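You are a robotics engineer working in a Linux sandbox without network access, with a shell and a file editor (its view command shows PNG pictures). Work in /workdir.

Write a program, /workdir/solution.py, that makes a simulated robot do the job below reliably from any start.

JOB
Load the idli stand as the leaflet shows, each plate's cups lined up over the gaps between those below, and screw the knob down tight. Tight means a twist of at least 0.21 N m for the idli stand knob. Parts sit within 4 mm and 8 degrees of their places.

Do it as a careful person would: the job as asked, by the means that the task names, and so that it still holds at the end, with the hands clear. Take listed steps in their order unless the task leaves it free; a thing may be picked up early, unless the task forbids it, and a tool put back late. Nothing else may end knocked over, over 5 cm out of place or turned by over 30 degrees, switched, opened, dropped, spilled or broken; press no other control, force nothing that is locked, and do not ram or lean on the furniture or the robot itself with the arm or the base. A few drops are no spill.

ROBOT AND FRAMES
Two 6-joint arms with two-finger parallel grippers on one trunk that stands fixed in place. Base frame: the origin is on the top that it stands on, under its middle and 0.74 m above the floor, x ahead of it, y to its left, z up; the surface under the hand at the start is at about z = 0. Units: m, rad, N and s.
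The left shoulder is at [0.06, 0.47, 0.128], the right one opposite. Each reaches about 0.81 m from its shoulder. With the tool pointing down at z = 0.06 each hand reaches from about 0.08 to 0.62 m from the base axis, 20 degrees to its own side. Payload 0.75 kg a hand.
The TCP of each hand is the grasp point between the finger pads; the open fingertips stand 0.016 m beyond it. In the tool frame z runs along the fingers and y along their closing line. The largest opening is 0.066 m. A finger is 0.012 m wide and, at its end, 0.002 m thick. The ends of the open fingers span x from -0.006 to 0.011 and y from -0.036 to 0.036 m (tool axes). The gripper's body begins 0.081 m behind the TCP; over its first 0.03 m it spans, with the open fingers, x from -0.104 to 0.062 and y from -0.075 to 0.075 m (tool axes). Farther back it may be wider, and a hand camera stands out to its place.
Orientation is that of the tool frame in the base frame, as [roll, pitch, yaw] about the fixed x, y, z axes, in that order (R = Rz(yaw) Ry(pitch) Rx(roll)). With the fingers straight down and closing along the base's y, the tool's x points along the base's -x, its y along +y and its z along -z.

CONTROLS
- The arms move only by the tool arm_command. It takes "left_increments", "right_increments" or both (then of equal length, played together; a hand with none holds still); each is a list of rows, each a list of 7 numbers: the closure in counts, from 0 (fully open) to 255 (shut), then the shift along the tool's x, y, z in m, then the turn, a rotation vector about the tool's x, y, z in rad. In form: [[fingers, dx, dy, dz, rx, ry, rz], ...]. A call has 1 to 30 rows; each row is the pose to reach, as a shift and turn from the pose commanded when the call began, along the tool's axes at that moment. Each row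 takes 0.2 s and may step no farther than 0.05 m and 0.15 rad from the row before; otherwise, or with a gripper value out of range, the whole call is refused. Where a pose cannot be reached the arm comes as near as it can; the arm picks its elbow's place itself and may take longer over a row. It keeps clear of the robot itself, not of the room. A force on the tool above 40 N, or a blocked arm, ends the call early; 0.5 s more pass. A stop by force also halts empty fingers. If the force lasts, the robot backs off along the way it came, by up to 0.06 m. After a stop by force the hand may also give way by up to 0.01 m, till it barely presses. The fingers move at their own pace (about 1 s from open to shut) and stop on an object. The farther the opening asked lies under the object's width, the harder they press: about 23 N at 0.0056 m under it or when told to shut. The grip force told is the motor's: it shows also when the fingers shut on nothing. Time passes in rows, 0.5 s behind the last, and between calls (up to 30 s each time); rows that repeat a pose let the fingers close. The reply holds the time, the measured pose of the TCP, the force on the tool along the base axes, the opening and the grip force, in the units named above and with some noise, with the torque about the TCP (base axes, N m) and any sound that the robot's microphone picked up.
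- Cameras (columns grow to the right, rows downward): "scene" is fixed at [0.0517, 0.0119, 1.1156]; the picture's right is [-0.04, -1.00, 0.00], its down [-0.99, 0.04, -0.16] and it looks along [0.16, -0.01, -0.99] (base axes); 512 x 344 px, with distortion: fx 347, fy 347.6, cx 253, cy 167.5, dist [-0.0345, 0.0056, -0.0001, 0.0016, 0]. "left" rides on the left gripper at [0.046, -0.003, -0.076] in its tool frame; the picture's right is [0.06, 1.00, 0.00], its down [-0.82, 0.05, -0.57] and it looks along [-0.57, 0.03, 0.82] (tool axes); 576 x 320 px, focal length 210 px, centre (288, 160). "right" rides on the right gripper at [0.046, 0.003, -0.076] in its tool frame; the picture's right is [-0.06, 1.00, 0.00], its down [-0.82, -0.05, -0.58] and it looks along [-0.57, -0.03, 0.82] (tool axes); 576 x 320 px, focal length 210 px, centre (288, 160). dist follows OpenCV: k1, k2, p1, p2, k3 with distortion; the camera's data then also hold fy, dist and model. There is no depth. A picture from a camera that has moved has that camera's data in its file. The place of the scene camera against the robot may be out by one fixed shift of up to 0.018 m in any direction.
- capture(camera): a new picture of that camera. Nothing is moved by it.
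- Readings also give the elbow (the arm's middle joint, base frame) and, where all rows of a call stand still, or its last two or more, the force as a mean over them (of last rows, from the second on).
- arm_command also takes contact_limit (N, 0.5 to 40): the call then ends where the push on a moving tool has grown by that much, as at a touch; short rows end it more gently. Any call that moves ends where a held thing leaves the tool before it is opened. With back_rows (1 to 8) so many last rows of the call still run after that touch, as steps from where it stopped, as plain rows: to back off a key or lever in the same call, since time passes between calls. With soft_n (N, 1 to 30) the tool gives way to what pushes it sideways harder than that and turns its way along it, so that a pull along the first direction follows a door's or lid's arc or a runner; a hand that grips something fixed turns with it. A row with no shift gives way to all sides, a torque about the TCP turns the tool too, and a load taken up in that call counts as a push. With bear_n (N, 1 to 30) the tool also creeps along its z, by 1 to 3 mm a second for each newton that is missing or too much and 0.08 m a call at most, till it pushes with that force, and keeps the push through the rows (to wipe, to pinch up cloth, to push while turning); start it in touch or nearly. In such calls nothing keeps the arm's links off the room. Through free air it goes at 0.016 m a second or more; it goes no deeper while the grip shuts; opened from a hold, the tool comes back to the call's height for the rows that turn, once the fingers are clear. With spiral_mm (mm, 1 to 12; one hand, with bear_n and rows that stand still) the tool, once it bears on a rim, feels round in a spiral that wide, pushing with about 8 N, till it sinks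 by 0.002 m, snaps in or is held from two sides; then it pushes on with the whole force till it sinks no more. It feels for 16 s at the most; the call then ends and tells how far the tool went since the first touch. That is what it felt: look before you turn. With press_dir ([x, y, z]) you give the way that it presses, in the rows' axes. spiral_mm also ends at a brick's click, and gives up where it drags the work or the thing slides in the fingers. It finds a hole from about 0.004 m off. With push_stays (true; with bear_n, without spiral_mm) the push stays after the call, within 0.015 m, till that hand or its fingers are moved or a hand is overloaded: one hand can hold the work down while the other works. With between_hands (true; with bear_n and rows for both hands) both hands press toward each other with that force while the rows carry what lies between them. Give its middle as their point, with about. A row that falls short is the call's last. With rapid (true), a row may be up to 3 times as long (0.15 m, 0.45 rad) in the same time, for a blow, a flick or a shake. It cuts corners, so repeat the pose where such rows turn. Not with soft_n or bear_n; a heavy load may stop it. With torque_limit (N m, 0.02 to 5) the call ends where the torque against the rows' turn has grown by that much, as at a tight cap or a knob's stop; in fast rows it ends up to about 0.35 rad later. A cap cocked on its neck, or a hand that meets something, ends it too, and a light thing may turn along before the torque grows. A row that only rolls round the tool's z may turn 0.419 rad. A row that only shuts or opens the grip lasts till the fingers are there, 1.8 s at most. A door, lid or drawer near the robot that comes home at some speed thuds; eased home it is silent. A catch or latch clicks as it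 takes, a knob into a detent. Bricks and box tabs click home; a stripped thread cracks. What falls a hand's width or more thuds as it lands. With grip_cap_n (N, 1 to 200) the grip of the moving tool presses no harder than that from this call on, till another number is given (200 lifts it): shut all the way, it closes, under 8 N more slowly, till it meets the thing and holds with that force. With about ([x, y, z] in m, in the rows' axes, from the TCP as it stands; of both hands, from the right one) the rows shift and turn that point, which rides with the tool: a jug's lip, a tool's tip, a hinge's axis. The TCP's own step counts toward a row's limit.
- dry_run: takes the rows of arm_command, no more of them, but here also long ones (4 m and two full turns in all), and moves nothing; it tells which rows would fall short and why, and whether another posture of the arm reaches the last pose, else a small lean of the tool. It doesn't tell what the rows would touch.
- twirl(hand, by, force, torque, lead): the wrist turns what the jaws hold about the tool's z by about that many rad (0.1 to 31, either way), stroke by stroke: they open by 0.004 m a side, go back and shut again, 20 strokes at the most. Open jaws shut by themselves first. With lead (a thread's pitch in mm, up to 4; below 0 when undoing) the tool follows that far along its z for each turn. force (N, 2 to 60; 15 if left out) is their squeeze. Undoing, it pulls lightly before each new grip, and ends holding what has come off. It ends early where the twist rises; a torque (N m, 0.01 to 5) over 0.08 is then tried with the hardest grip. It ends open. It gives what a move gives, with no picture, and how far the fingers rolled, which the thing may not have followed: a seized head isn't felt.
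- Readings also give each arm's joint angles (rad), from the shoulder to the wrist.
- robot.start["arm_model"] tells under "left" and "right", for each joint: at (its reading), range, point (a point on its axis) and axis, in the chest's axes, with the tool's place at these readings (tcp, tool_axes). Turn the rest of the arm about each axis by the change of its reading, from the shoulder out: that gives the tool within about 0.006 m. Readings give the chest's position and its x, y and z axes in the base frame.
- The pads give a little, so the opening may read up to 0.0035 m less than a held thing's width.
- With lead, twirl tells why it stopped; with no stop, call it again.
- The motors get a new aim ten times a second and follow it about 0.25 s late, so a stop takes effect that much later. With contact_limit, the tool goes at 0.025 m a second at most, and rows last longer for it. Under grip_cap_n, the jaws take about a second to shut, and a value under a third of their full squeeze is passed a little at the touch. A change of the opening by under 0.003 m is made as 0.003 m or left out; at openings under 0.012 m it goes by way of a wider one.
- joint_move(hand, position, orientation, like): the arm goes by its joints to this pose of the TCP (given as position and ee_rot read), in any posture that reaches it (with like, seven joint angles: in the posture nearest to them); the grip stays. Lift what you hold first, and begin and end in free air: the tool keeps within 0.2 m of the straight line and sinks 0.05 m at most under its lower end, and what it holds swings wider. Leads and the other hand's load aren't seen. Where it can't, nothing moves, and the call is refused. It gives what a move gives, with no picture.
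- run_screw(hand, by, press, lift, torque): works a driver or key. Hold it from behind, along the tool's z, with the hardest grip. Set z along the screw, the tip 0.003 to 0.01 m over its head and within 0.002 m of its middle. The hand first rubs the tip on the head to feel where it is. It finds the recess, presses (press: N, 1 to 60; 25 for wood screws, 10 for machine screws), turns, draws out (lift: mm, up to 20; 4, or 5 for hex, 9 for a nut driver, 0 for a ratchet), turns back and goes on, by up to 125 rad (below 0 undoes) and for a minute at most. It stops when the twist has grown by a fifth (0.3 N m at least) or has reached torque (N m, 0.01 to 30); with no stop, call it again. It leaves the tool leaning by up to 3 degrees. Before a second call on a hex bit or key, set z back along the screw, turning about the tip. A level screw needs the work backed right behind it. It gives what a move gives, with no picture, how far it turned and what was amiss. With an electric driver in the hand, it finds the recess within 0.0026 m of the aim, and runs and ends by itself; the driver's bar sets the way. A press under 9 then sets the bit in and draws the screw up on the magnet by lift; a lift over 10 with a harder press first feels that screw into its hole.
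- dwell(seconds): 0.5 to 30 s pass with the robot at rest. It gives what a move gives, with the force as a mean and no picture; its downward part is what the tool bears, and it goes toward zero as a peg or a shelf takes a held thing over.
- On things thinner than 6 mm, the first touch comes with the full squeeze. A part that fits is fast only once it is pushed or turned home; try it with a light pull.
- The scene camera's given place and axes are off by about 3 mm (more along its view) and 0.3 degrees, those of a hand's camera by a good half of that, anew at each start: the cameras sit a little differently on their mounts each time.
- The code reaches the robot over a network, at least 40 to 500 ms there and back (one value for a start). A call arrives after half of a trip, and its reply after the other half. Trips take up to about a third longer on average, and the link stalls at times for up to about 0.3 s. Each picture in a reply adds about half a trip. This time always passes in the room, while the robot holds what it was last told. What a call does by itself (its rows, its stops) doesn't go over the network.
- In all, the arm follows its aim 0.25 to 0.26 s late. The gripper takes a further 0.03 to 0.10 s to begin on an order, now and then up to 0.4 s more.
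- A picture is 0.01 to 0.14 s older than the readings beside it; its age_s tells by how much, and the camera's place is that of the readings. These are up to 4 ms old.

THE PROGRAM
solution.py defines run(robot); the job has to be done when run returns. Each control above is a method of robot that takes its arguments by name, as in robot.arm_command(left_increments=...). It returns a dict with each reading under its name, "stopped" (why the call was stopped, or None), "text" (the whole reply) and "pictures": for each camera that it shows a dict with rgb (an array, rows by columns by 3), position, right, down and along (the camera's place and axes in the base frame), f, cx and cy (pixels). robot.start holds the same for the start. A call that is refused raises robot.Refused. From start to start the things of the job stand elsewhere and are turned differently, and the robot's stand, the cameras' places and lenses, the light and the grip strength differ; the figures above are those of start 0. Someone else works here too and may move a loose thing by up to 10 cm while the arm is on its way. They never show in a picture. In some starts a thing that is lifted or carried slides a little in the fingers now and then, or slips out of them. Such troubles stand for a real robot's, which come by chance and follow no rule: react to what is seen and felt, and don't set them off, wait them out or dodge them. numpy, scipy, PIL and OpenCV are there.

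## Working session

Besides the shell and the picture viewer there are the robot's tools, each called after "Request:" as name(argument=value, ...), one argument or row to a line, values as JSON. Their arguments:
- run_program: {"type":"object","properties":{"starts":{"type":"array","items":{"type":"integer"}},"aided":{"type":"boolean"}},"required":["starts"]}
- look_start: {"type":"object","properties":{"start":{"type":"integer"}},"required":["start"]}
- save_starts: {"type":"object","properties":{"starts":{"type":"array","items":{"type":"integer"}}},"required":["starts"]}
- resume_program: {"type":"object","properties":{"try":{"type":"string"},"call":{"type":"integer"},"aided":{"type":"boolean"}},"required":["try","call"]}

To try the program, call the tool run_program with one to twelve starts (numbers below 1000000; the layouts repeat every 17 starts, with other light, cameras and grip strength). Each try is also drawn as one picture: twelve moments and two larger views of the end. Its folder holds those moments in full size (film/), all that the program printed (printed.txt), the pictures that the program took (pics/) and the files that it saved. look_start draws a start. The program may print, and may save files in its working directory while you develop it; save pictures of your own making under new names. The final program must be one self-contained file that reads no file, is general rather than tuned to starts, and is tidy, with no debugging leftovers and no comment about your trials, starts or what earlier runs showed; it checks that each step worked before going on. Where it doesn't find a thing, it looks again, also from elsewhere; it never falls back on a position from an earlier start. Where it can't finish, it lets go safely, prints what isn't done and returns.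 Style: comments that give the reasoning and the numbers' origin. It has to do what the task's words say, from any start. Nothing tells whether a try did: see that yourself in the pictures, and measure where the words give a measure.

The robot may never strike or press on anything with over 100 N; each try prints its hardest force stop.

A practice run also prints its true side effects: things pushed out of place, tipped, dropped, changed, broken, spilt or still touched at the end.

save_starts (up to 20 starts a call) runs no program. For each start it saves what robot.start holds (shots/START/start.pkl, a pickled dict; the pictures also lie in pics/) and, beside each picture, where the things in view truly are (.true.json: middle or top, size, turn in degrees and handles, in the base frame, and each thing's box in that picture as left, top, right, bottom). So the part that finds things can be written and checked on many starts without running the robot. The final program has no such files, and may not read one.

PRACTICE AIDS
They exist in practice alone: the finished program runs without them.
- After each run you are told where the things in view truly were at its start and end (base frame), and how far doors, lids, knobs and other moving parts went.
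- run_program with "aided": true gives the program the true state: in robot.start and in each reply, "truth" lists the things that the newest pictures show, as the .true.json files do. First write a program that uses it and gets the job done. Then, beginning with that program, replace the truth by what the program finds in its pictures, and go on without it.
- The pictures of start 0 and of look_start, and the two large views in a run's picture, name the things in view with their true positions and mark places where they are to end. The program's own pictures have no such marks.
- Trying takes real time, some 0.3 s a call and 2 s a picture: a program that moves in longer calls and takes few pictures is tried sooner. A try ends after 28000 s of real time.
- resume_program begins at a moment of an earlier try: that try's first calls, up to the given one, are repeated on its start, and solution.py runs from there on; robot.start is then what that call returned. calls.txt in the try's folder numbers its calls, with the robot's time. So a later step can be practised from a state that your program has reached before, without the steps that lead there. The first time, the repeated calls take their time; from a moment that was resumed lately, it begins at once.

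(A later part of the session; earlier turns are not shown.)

```bash
cd /workdir && head -5 runs/070_start345678/calls.txt | cut -c1-250; grep -n -i -E "force|limit|passed" runs/070_start345678/calls.txt | cut -c1-220 | head -20; ls runs/070_start345678/pics | wc -l; ls runs/070_start345678/film
```

```text
1 0.8 s joint_move
2 1.8 s joint_move
3 7.1 s arm_command
4 12.5 s arm_command
5 16.8 s arm_command
344
00_0s.png
01_45s.png
02_94s.png
03_133s.png
04_197s.png
05_280s.png
06_436s.png
07_601s.png
08_783s.png
09_916s.png
10_1072s.png
11_1225s.png
```

View /workdir/runs/070_start345678/film.png

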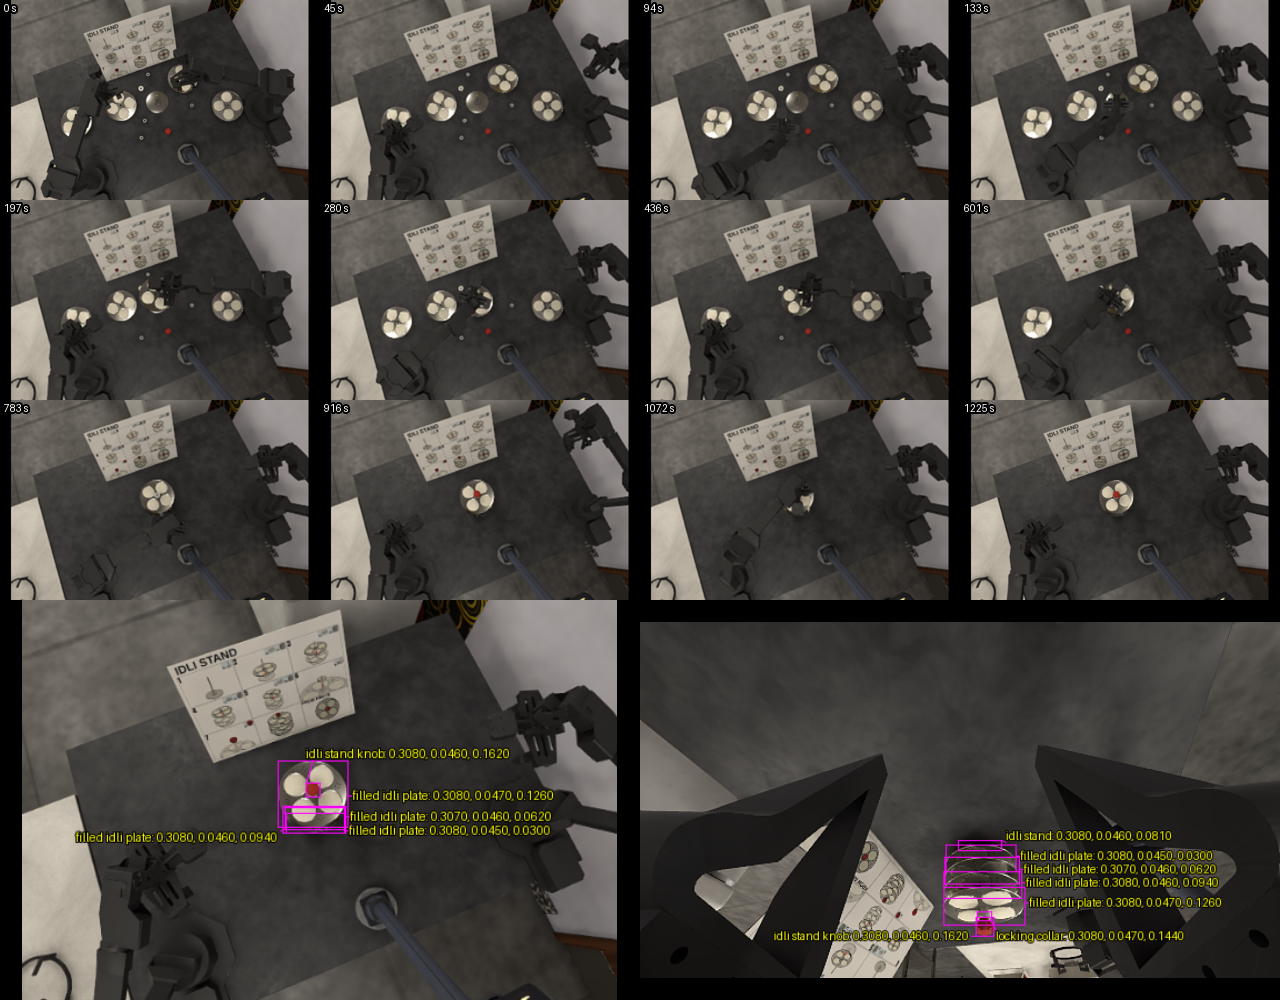

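```bash
cd /workdir && awk '$2>=790 && $2<=1225' runs/070_start345678/calls.txt | awk '{printf "%s:%s:%s  ", $1,$2,$4} END{print ""}' | fold -w 200; echo; for s in 97777 86241 75558; do tail -1 runs/070_start$s/calls.txt; done; grep -n "def " solution.py | sed -n '60,140p'
```

```text
491:793.2:arm_command  492:793.4:capture  493:793.8:capture  494:796.4:arm_command  495:797.7:arm_command  496:798.0:capture  497:799.5:arm_command  498:800.8:arm_command  499:801.0:capture  500:802.5
:arm_command  501:803.9:arm_command  502:805.2:arm_command  503:806.5:arm_command  504:807.9:arm_command  505:809.2:arm_command  506:810.5:arm_command  507:811.9:arm_command  508:813.2:arm_command  50
9:814.6:arm_command  510:815.9:arm_command  511:817.3:arm_command  512:818.6:arm_command  513:819.9:arm_command  514:820.9:arm_command  515:822.8:arm_command  516:823.7:arm_command  517:824.6:arm_comm
and  518:826.2:arm_command  519:827.7:arm_command  520:829.2:arm_command  521:830.8:arm_command  522:831.7:arm_command  523:833.6:arm_command  524:833.8:capture  525:836.4:arm_command  526:838.7:arm_c
ommand  527:838.9:capture  528:840.4:arm_command  529:841.7:arm_command  530:843.0:arm_command  531:844.3:arm_command  532:846.1:arm_command  533:847.0:arm_command  534:848.5:arm_command  535:850.1:ar
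m_command  536:851.6:arm_command  537:853.1:arm_command  538:854.6:arm_command  539:856.2:arm_command  540:857.7:arm_command  541:859.2:arm_command  542:860.7:arm_command  543:862.2:arm_command  544:8
63.8:arm_command  545:865.3:arm_command  546:866.7:arm_command  547:867.6:joint_move  548:869.5:arm_command  549:871.1:arm_command  550:872.4:arm_command  551:879.3:arm_command  552:881.5:arm_command 
 553:885.9:arm_command  554:886.1:capture  555:888.9:arm_command  556:889.1:capture  557:893.3:arm_command  558:893.5:capture  559:896.8:arm_command  560:897.0:capture  561:900.9:arm_command  562:901.
1:capture  563:905.3:arm_command  564:905.5:capture  565:908.6:arm_command  566:912.9:arm_command  567:913.2:capture  568:916.0:arm_command  569:916.3:capture  570:920.5:arm_command  571:920.7:capture
  572:923.9:arm_command  573:924.1:capture  574:927.8:arm_command  575:928.0:capture  576:932.2:arm_command  577:932.5:capture  578:935.6:arm_command  579:941.3:arm_command  580:941.5:capture  581:943
.0:arm_command  582:943.2:capture  583:946.4:arm_command  584:946.6:capture  585:948.1:arm_command  586:948.3:capture  587:950.0:arm_command  588:951.3:arm_command  589:952.7:arm_command  590:953.0:ca
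pture  591:954.4:arm_command  592:955.7:arm_command  593:957.0:arm_command  594:958.4:arm_command  595:959.9:arm_command  596:960.9:arm_command  597:962.5:arm_command  598:964.0:arm_command  599:965.6
:arm_command  600:967.1:arm_command  601:968.6:arm_command  602:970.2:arm_command  603:971.1:arm_command  604:972.6:arm_command  605:972.8:capture  606:975.3:arm_command  607:977.6:arm_command  608:97
7.9:capture  609:979.3:arm_command  610:980.6:arm_command  611:981.9:arm_command  612:983.6:arm_command  613:984.6:arm_command  614:986.2:arm_command  615:987.7:arm_command  616:989.3:arm_command  617
:990.8:arm_command  618:992.3:arm_command  619:993.9:arm_command  620:995.4:arm_command  621:996.9:arm_command  622:998.5:arm_command  623:1000.0:arm_command  624:1001.5:arm_command  625:1003.1:arm_co
mmand  626:1004.0:arm_command  627:1005.8:arm_command  628:1006.0:capture  629:1008.5:arm_command  630:1010.8:arm_command  631:1011.0:capture  632:1012.5:arm_command  633:1013.9:arm_command  634:1015.
2:arm_command  635:1017.0:arm_command  636:1018.0:arm_command  637:1019.5:arm_command  638:1021.1:arm_command  639:1022.6:arm_command  640:1024.1:arm_command  641:1025.7:arm_command  642:1027.2:arm_co
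mmand  643:1028.8:arm_command  644:1030.3:arm_command  645:1031.8:arm_command  646:1033.4:arm_command  647:1034.9:arm_command  648:1036.4:arm_command  649:1037.3:arm_command  650:1039.9:arm_command  6
51:1040.1:capture  652:1042.5:arm_command  653:1044.8:arm_command  654:1045.0:capture  655:1046.5:arm_command  656:1047.8:arm_command  657:1049.6:arm_command  658:1050.5:arm_command  659:1052.0:arm_co
mmand  660:1053.5:arm_command  661:1055.1:arm_command  662:1056.7:arm_command  663:1058.2:arm_command  664:1059.7:arm_command  665:1061.3:arm_command  666:1062.9:arm_command  667:1064.4:arm_command  6
68:1065.9:arm_command  669:1067.4:arm_command  670:1069.0:arm_command  671:1069.9:arm_command  672:1071.6:arm_command  673:1071.8:capture  674:1074.2:arm_command  675:1076.6:arm_command  676:1076.8:ca
pture  677:1078.3:arm_command  678:1079.6:arm_command  679:1081.3:arm_command  680:1082.2:arm_command  681:1083.7:arm_command  682:1085.1:arm_command  683:1085.3:capture  684:1087.0:arm_command  685:1
088.5:arm_command  686:1090.2:arm_command  687:1091.7:arm_command  688:1093.3:arm_command  689:1094.8:arm_command  690:1096.3:arm_command  691:1097.9:arm_command  692:1099.4:arm_command  693:1100.9:ar
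m_command  694:1102.2:arm_command  695:1103.2:arm_command  696:1105.5:arm_command  697:1105.7:capture  698:1108.2:arm_command  699:1110.5:arm_command  700:1110.8:capture  701:1112.2:arm_command  702:1
113.6:arm_command  703:1115.1:arm_command  704:1116.5:arm_command  705:1118.2:arm_command  706:1119.2:arm_command  707:1120.7:arm_command  708:1122.2:arm_command  709:1123.8:arm_command  710:1125.4:ar
m_command  711:1126.9:arm_command  712:1128.5:arm_command  713:1130.1:arm_command  714:1131.6:arm_command  715:1133.2:arm_command  716:1134.7:arm_command  717:1136.2:arm_command  718:1137.7:arm_comman
d  719:1138.7:arm_command  720:1141.2:arm_command  721:1141.5:capture  722:1144.0:arm_command  723:1146.3:arm_command  724:1146.5:capture  725:1148.0:arm_command  726:1149.3:arm_command  727:1150.7:ar
m_command  728:1152.0:arm_command  729:1153.3:arm_command  730:1155.1:arm_command  731:1156.0:arm_command  732:1157.5:arm_command  733:1159.1:arm_command  734:1160.6:arm_command  735:1162.2:arm_comman
d  736:1163.7:arm_command  737:1165.0:arm_command  738:1165.2:capture  739:1166.9:arm_command  740:1168.4:arm_command  741:1169.9:arm_command  742:1171.5:arm_command  743:1173.0:arm_command  744:1174.
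3:arm_command  745:1174.7:capture  746:1176.1:arm_command  747:1176.3:capture  748:1177.8:arm_command  749:1178.0:capture  750:1179.5:arm_command  751:1179.7:capture  752:1181.2:arm_command  753:1181.
5:capture  754:1183.0:arm_command  755:1183.2:capture  756:1184.3:arm_command  757:1186.0:arm_command  758:1186.2:capture  759:1188.6:arm_command  760:1191.0:arm_command  761:1191.2:capture  762:1192.
6:arm_command  763:1193.9:arm_command  764:1195.3:arm_command  765:1196.6:arm_command  766:1198.0:arm_command  767:1199.7:arm_command  768:1200.8:arm_command  769:1202.2:arm_command  770:1202.3:captur
e  771:1203.8:arm_command  772:1204.0:capture  773:1205.5:arm_command  774:1205.8:capture  775:1207.3:arm_command  776:1207.5:capture  777:1208.6:arm_command  778:1210.3:arm_command  779:1210.5:captur
e  780:1212.2:arm_command  781:1213.9:arm_command  782:1215.2:arm_command  783:1216.5:arm_command  784:1223.3:arm_command  

765 1349.2 s arm_command
745 1009.4 s arm_command
775 1045.4 s arm_command
620:    def __init__(self, robot, side, world):
631:    def read(self):
635:    def width(self):
639:    def push(self):
644:    def twist(self):
649:    def rolled(self):
654:    def load(self):
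658:    def tool(self):
662:    def camera(self):
666:    def part(self):
670:    def holding(self, part):
674:    def to_read(self, tool):
681:    def regain(self):
691:    def play(self, poses):
708:    def fingers(self, opening):
712:    def roll(self, angle, pace=0.21):
721:    def press(self, newtons):
729:    def fits(self, thing):
734:    def path(self, start, goal, polar=False):
756:    def follow(self, poses):
770:    def move(self, *tools, polar=False):
778:    def rise(self):
782:    def step(self, tool):
795:    def settle(self, tool, across=0.8 * MM, along=1.2 * MM, tries=8):
804:    def look(self):
830:    def __init__(self, view, camera, height, image):
839:    def place(cls, index):
843:    def within(cls, place, radius):
846:    def rings(self, rings):
860:def likeness(world, views, kind, z):
877:def posture(world, views, kind, place):
902:def slant(world, view, spot, yaw):
917:def leaflet_distance(world, views):
952:def grasp(kind, foot, heading, lean, tilt=0.0):
964:def next_tilt(tilt):
969:def aloft(tool):
975:def drawn_back(tool, distance):
979:def box(*spans):
997:def ease(chain, tool):
1009:    def __init__(self, world, leaflet, loose, stand=None, level=0):
1028:    def gaps(self, points):
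1036:    def free_radius(self, places):
1040:    def clearance(self, points):
1044:    def merit(self, chain, tool, kind):
1053:    def best_hold(self, chain, kind, grip, poses):
1072:    def __init__(self, robot):
1082:    def loose(self, kind=None):
1088:    def plates(self):
1092:    def rod(self):
1096:    def marker(self):
1100:    def showing(self):
1106:    def room(self, level=None, without=()):
1110:    def view(self, arm):
1117:    def look(self, arm):
1126:    def shows(self, arm, *things):
1130:    def confirm(self, arm, *things):
1134:    def watch_stand(self, arm):
1148:    def go_to_outlook(self, arm, outlook):
1154:    def hand_over(self, arm=None):
1162:    def lacking(self):
1165:    def survey(self):
1197:    def find(self, kind, views, lying=False):
1216:    def find_fallen_plates(self, views):
1236:    def find_stand_again(self, views):
1252:    def stand_moved(self, shift, turned=0.0):
1277:    def __init__(self, robot):
1285:    def gap_yaw(self, level):
1290:    def amiss(self):
1296:    def best_seat(self, arm, level, grip):
1303:    def best_way(self, thing, foot, room, leans=(LEAN,), headings=None, arms=None, level=None):
1321:    def way_to_right(self, thing, foot, room):
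1330:    def turns(self):
1336:    def way_to_seat(self, thing, level, foot=None):
1343:    def free_spot(self, thing, level, arm, grip, tilt, least=0.1):
1373:    def in_the_way(self, thing):
1379:    def knob_reach(self, places):
1382:    def spot_for_stand(self):
1398:    def hover(self, thing, way):
1407:    def close_on(self, thing, way):
1410:        def above(rise):
1430:    def take(self, thing, way):
```

```bash
cd /workdir && ls runs/070_start345678/pics | grep png | sed -n '118,142p' | tr '\n' ' '; echo; sed -n '681,728p' solution.py; grep -n "def screw\|def stroke\|def tighten\|def turn_knob\|def .*knob" solution.py
```

```text
521_left.png 524_right.png 526_left.png 529_left.png 536_left.png 541_left.png 542_right.png 545_left.png 548_left.png 574_left.png 577_left.png 605_left.png 607_left.png 609_left.png 611_left.png 613_left.png 615_left.png 618_right.png 621_right.png 623_right.png 625_right.png 627_right.png 629_right.png 632_right.png 634_left.png 
    def regain(self):
        """Rows count from the commanded pose, which is unknown after a stop. An absolute move sets it anew."""
        self.aim = self.read
        try:
            self.reply = self.robot.joint_move(hand=self.side, position=self.reply[self.side + "_position"],
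                                               orientation=self.reply[self.side + "_ee_rot"],
                                               like=self.reply[self.side + "_joint angles"])
        except self.robot.Refused:
            pass     # then the reading is the best guess, good to about a centimetre

    def play(self, poses):
        counts = int(round(255 * (1 - self.opening / self.FULL_OPENING)))
        for first in range(0, len(poses), 30):
            steps = [inverse(self.aim) @ pose for pose in poses[first:first + 30]]
            rows = [[counts, *map(float, step[:3, 3]), *map(float, turn_vector(step[:3, :3]))] for step in steps]
            try:
                self.reply = self.robot.arm_command(**{self.side + "_increments": rows})
            except self.robot.Refused as refusal:
                raise Mishap(f"the {self.side} arm refused a move: {refusal}") from refusal
            self.aim = squared_up(self.aim @ steps[-1])
            # Friction leaves the tool up to 3 cm off its command; more means that it has fallen short.
            short = "out of reach" in self.reply["text"] or np.linalg.norm((self.read - self.aim)[:3, 3]) > 0.05
            if self.reply["stopped"] or short:
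                reason = self.reply["stopped"] or "it fell short"
                self.regain()
                raise Mishap(f"the {self.side} arm stopped: {reason}")

    def fingers(self, opening):
        self.opening = opening
        self.play([self.aim] * 3)

    def roll(self, angle, pace=0.21):
        """Turns the last joint alone, by `pace` a row."""
        # In calls of under half a turn, beyond which a rotation vector would be ambiguous.
        calls = int(abs(angle) / 2.6) + 1
        count = int(abs(angle) / calls / pace) + 1
        for _ in range(calls):
            rows = [self.aim @ spin(2, angle * share) for share in np.arange(1, count + 1) / count / calls]
            self.play(rows + rows[-1:] * 2)

    def press(self, newtons):
        """Adds this much downward push. Done joint by joint, since a lower pose would also push sideways."""
        angles = self.chain.joints(self.aim)
        links = self.chain.links(angles)
        for j, stiffness in self.STIFFNESS.items():
            angles[j] += newtons * np.linalg.norm((links[6] - links[j])[:2, 3]) / stiffness
        self.play(self.path(self.aim, self.chain.links(angles)[6]))

1379:    def knob_reach(self, places):
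1712:    def try_knob(self, arm, at):
1739:    def stroke(self, arm):
1758:    def screw_down(self, arm):
```

```bash
cd /workdir && ls runs/070_start345678/pics | grep png | awk -F_ '$1>=780 && $1<=960' | sort -n | tr '\n' ' '; echo; sed -n '1712,1800p' solution.py
```

```text
780_left.png 794_left.png 801_left.png 803_left.png 805_left.png 807_left.png 809_left.png 811_left.png 814_left.png 818_left.png 827_left.png 829_left.png 831_left.png 833_left.png 836_left.png 
    def try_knob(self, arm, at):
        """Makes sure by a push and a short turn that the held knob is on the rod: else it would fall when let go."""
        knob, bottom = arm.held, HEIGHT["stand"] - COUNTERBORE
        # One camera tells a held part's height only to 3 mm, so the hand goes on by that much unless it is stopped.
        self.sink(arm, [at(bottom - 3 * MM)])
        arm.press(self.PRESS)
        if bottom - arm.part[2, 3] < self.SLIDE:
            arm.roll(0.8)
        sunk = bottom - arm.part[2, 3]
        arm.press(-self.PRESS)
        self.stacked(knob, 0.0)
        arm.held = None
        # A knob that has met the rod's tip off centre stays on it, or swings between the pads and lets the hand down.
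        # But the fingers may also slide a centimetre down a knob that rests on its thread. A look tells which it is.
        if not -2 * MM < sunk < 5 * MM and not self.shows(arm, knob):
            arm.held = self.unstack()
            arm.roll(-1.2)     # in case the thread has caught after all
            raise Mishap("the knob has not gone onto the rod")

    def follow_stand(self, arm):
        """Turning the knob walks the stand by a millimetre or two. Returns the angle that it has turned clockwise."""
        yaw = self.world.yaw(self.marker)
        self.world.loosen([self.stand] + self.stack, [2 * MM, 2 * MM, 0, 0.05])
        self.world.loosen(self.stack[-1:], [0, 0, 0.5 * MM, 0])
        self.confirm(arm, self.marker)
        return yaw - self.world.yaw(self.marker)

    def stroke(self, arm):
        """Turns the gripped knob as far as the wrist goes or till it resists, and lets go. Returns the twist felt."""
        knob, twists = self.stack[-1], [0.0, 0.0]
        lowest = grasp("knob", self.world.pose(knob), 0.0, 0.0)[2, 3] - self.SLIDE
        arm.press(self.PRESS)
        while arm.rolled < self.ROLL - 0.05 and np.mean(twists[-2:]) < self.TWIST and arm.tool[2, 3] > lowest:
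            # Once the knob bears on the collar, its twist grows by 0.04 N m in a tenth of a radian.
            self.bearing |= min(twists[-2:]) > 0.11
            bearing = self.bearing or twists[-1] > 0.08
            arm.roll(min(0.1 if bearing else 0.4, self.ROLL - arm.rolled))
            twists.append(arm.twist - self.WRIST_FRICTION)
            # More turning is no use once the stand goes round too or the knob works out of the fingers.
            if not arm.fits(knob) or bearing and self.follow_stand(arm) > 2.5 * DEG:
                break
        arm.press(-self.PRESS)
        arm.fingers(GRIP_WIDTH["knob"] + 1.3 * PLAY)
        self.follow_stand(arm)
        return np.convolve(twists, [0.5, 0.5]).max()     # two readings together, for their noise of 0.02 N m

    def screw_down(self, arm):
        """With the fingers shut on the knob: runs it down stroke by stroke, and tightens it."""
        knob, world, home = self.stack[-1], self.world, self.rod
        for _ in range(16):     # it takes 8 strokes: the pitch is 1.25 mm
            twist = self.stroke(arm)
            seated = world.place(knob)[2] < SEATS[-1] + 2.5 * MM
            if twist > self.LEAST_TWIST:
                break
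            # Back by whole eighths of a turn, at which the knob's flats meet the pads again.
            arm.roll(-np.pi / 4 * int((arm.rolled + self.ROLL) / (np.pi / 4)), 0.4)
            self.confirm(arm, knob)
            # A grip that is off centre walks the stand, so it is put off centre toward where the stand was.
            spot = self.rod + np.clip(0.3 * (home - self.rod), -1.2 * MM, 1.2 * MM)
            tool = grasp("knob", frame(spot + UP * world.place(knob)[2]), heading_of(arm.tool), 0.0)
            # The last step goes down, so that the joints' friction takes nothing from the push.
            arm.step(shifted(tool, UP * 3 * MM))
            arm.settle(tool, along=1.5 * MM, tries=4)
            arm.fingers(0.0)
            if not arm.fits(knob):
                raise Mishap("the fingers did not close on the knob")
        else:
            raise Mishap("the knob did not get tight")
        if not seated:
            raise Mishap("the knob binds above the collar")
        self.tight = True
        arm.fingers(Arm.FULL_OPENING)
        arm.rise()

    # ---- the whole
    def advance(self):
        """Does the next thing that needs doing."""
        level, world = len(self.stack), self.world
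        if not self.surveyed or any(thing.misses > 2 for thing in self.loose() + [self.marker]):
            return self.survey()
        if self.checked < level:
            return self.check_top()
        if level == len(ORDER):
            way = self.best_way(self.stack[-1], world.pose(self.stack[-1]), self.room(), [0.0])
            self.close_on(self.stack[-1], way)
            return self.screw_down(way.arm)
        # Once there are parts on the stand, it is moved only if it has to be.
        far = self.knob_reach(self.rod) > self.KNOB_REACH + (0.022 if self.stack else 0.012)
        if far or any(thing.hemmed for thing in self.loose()):
```

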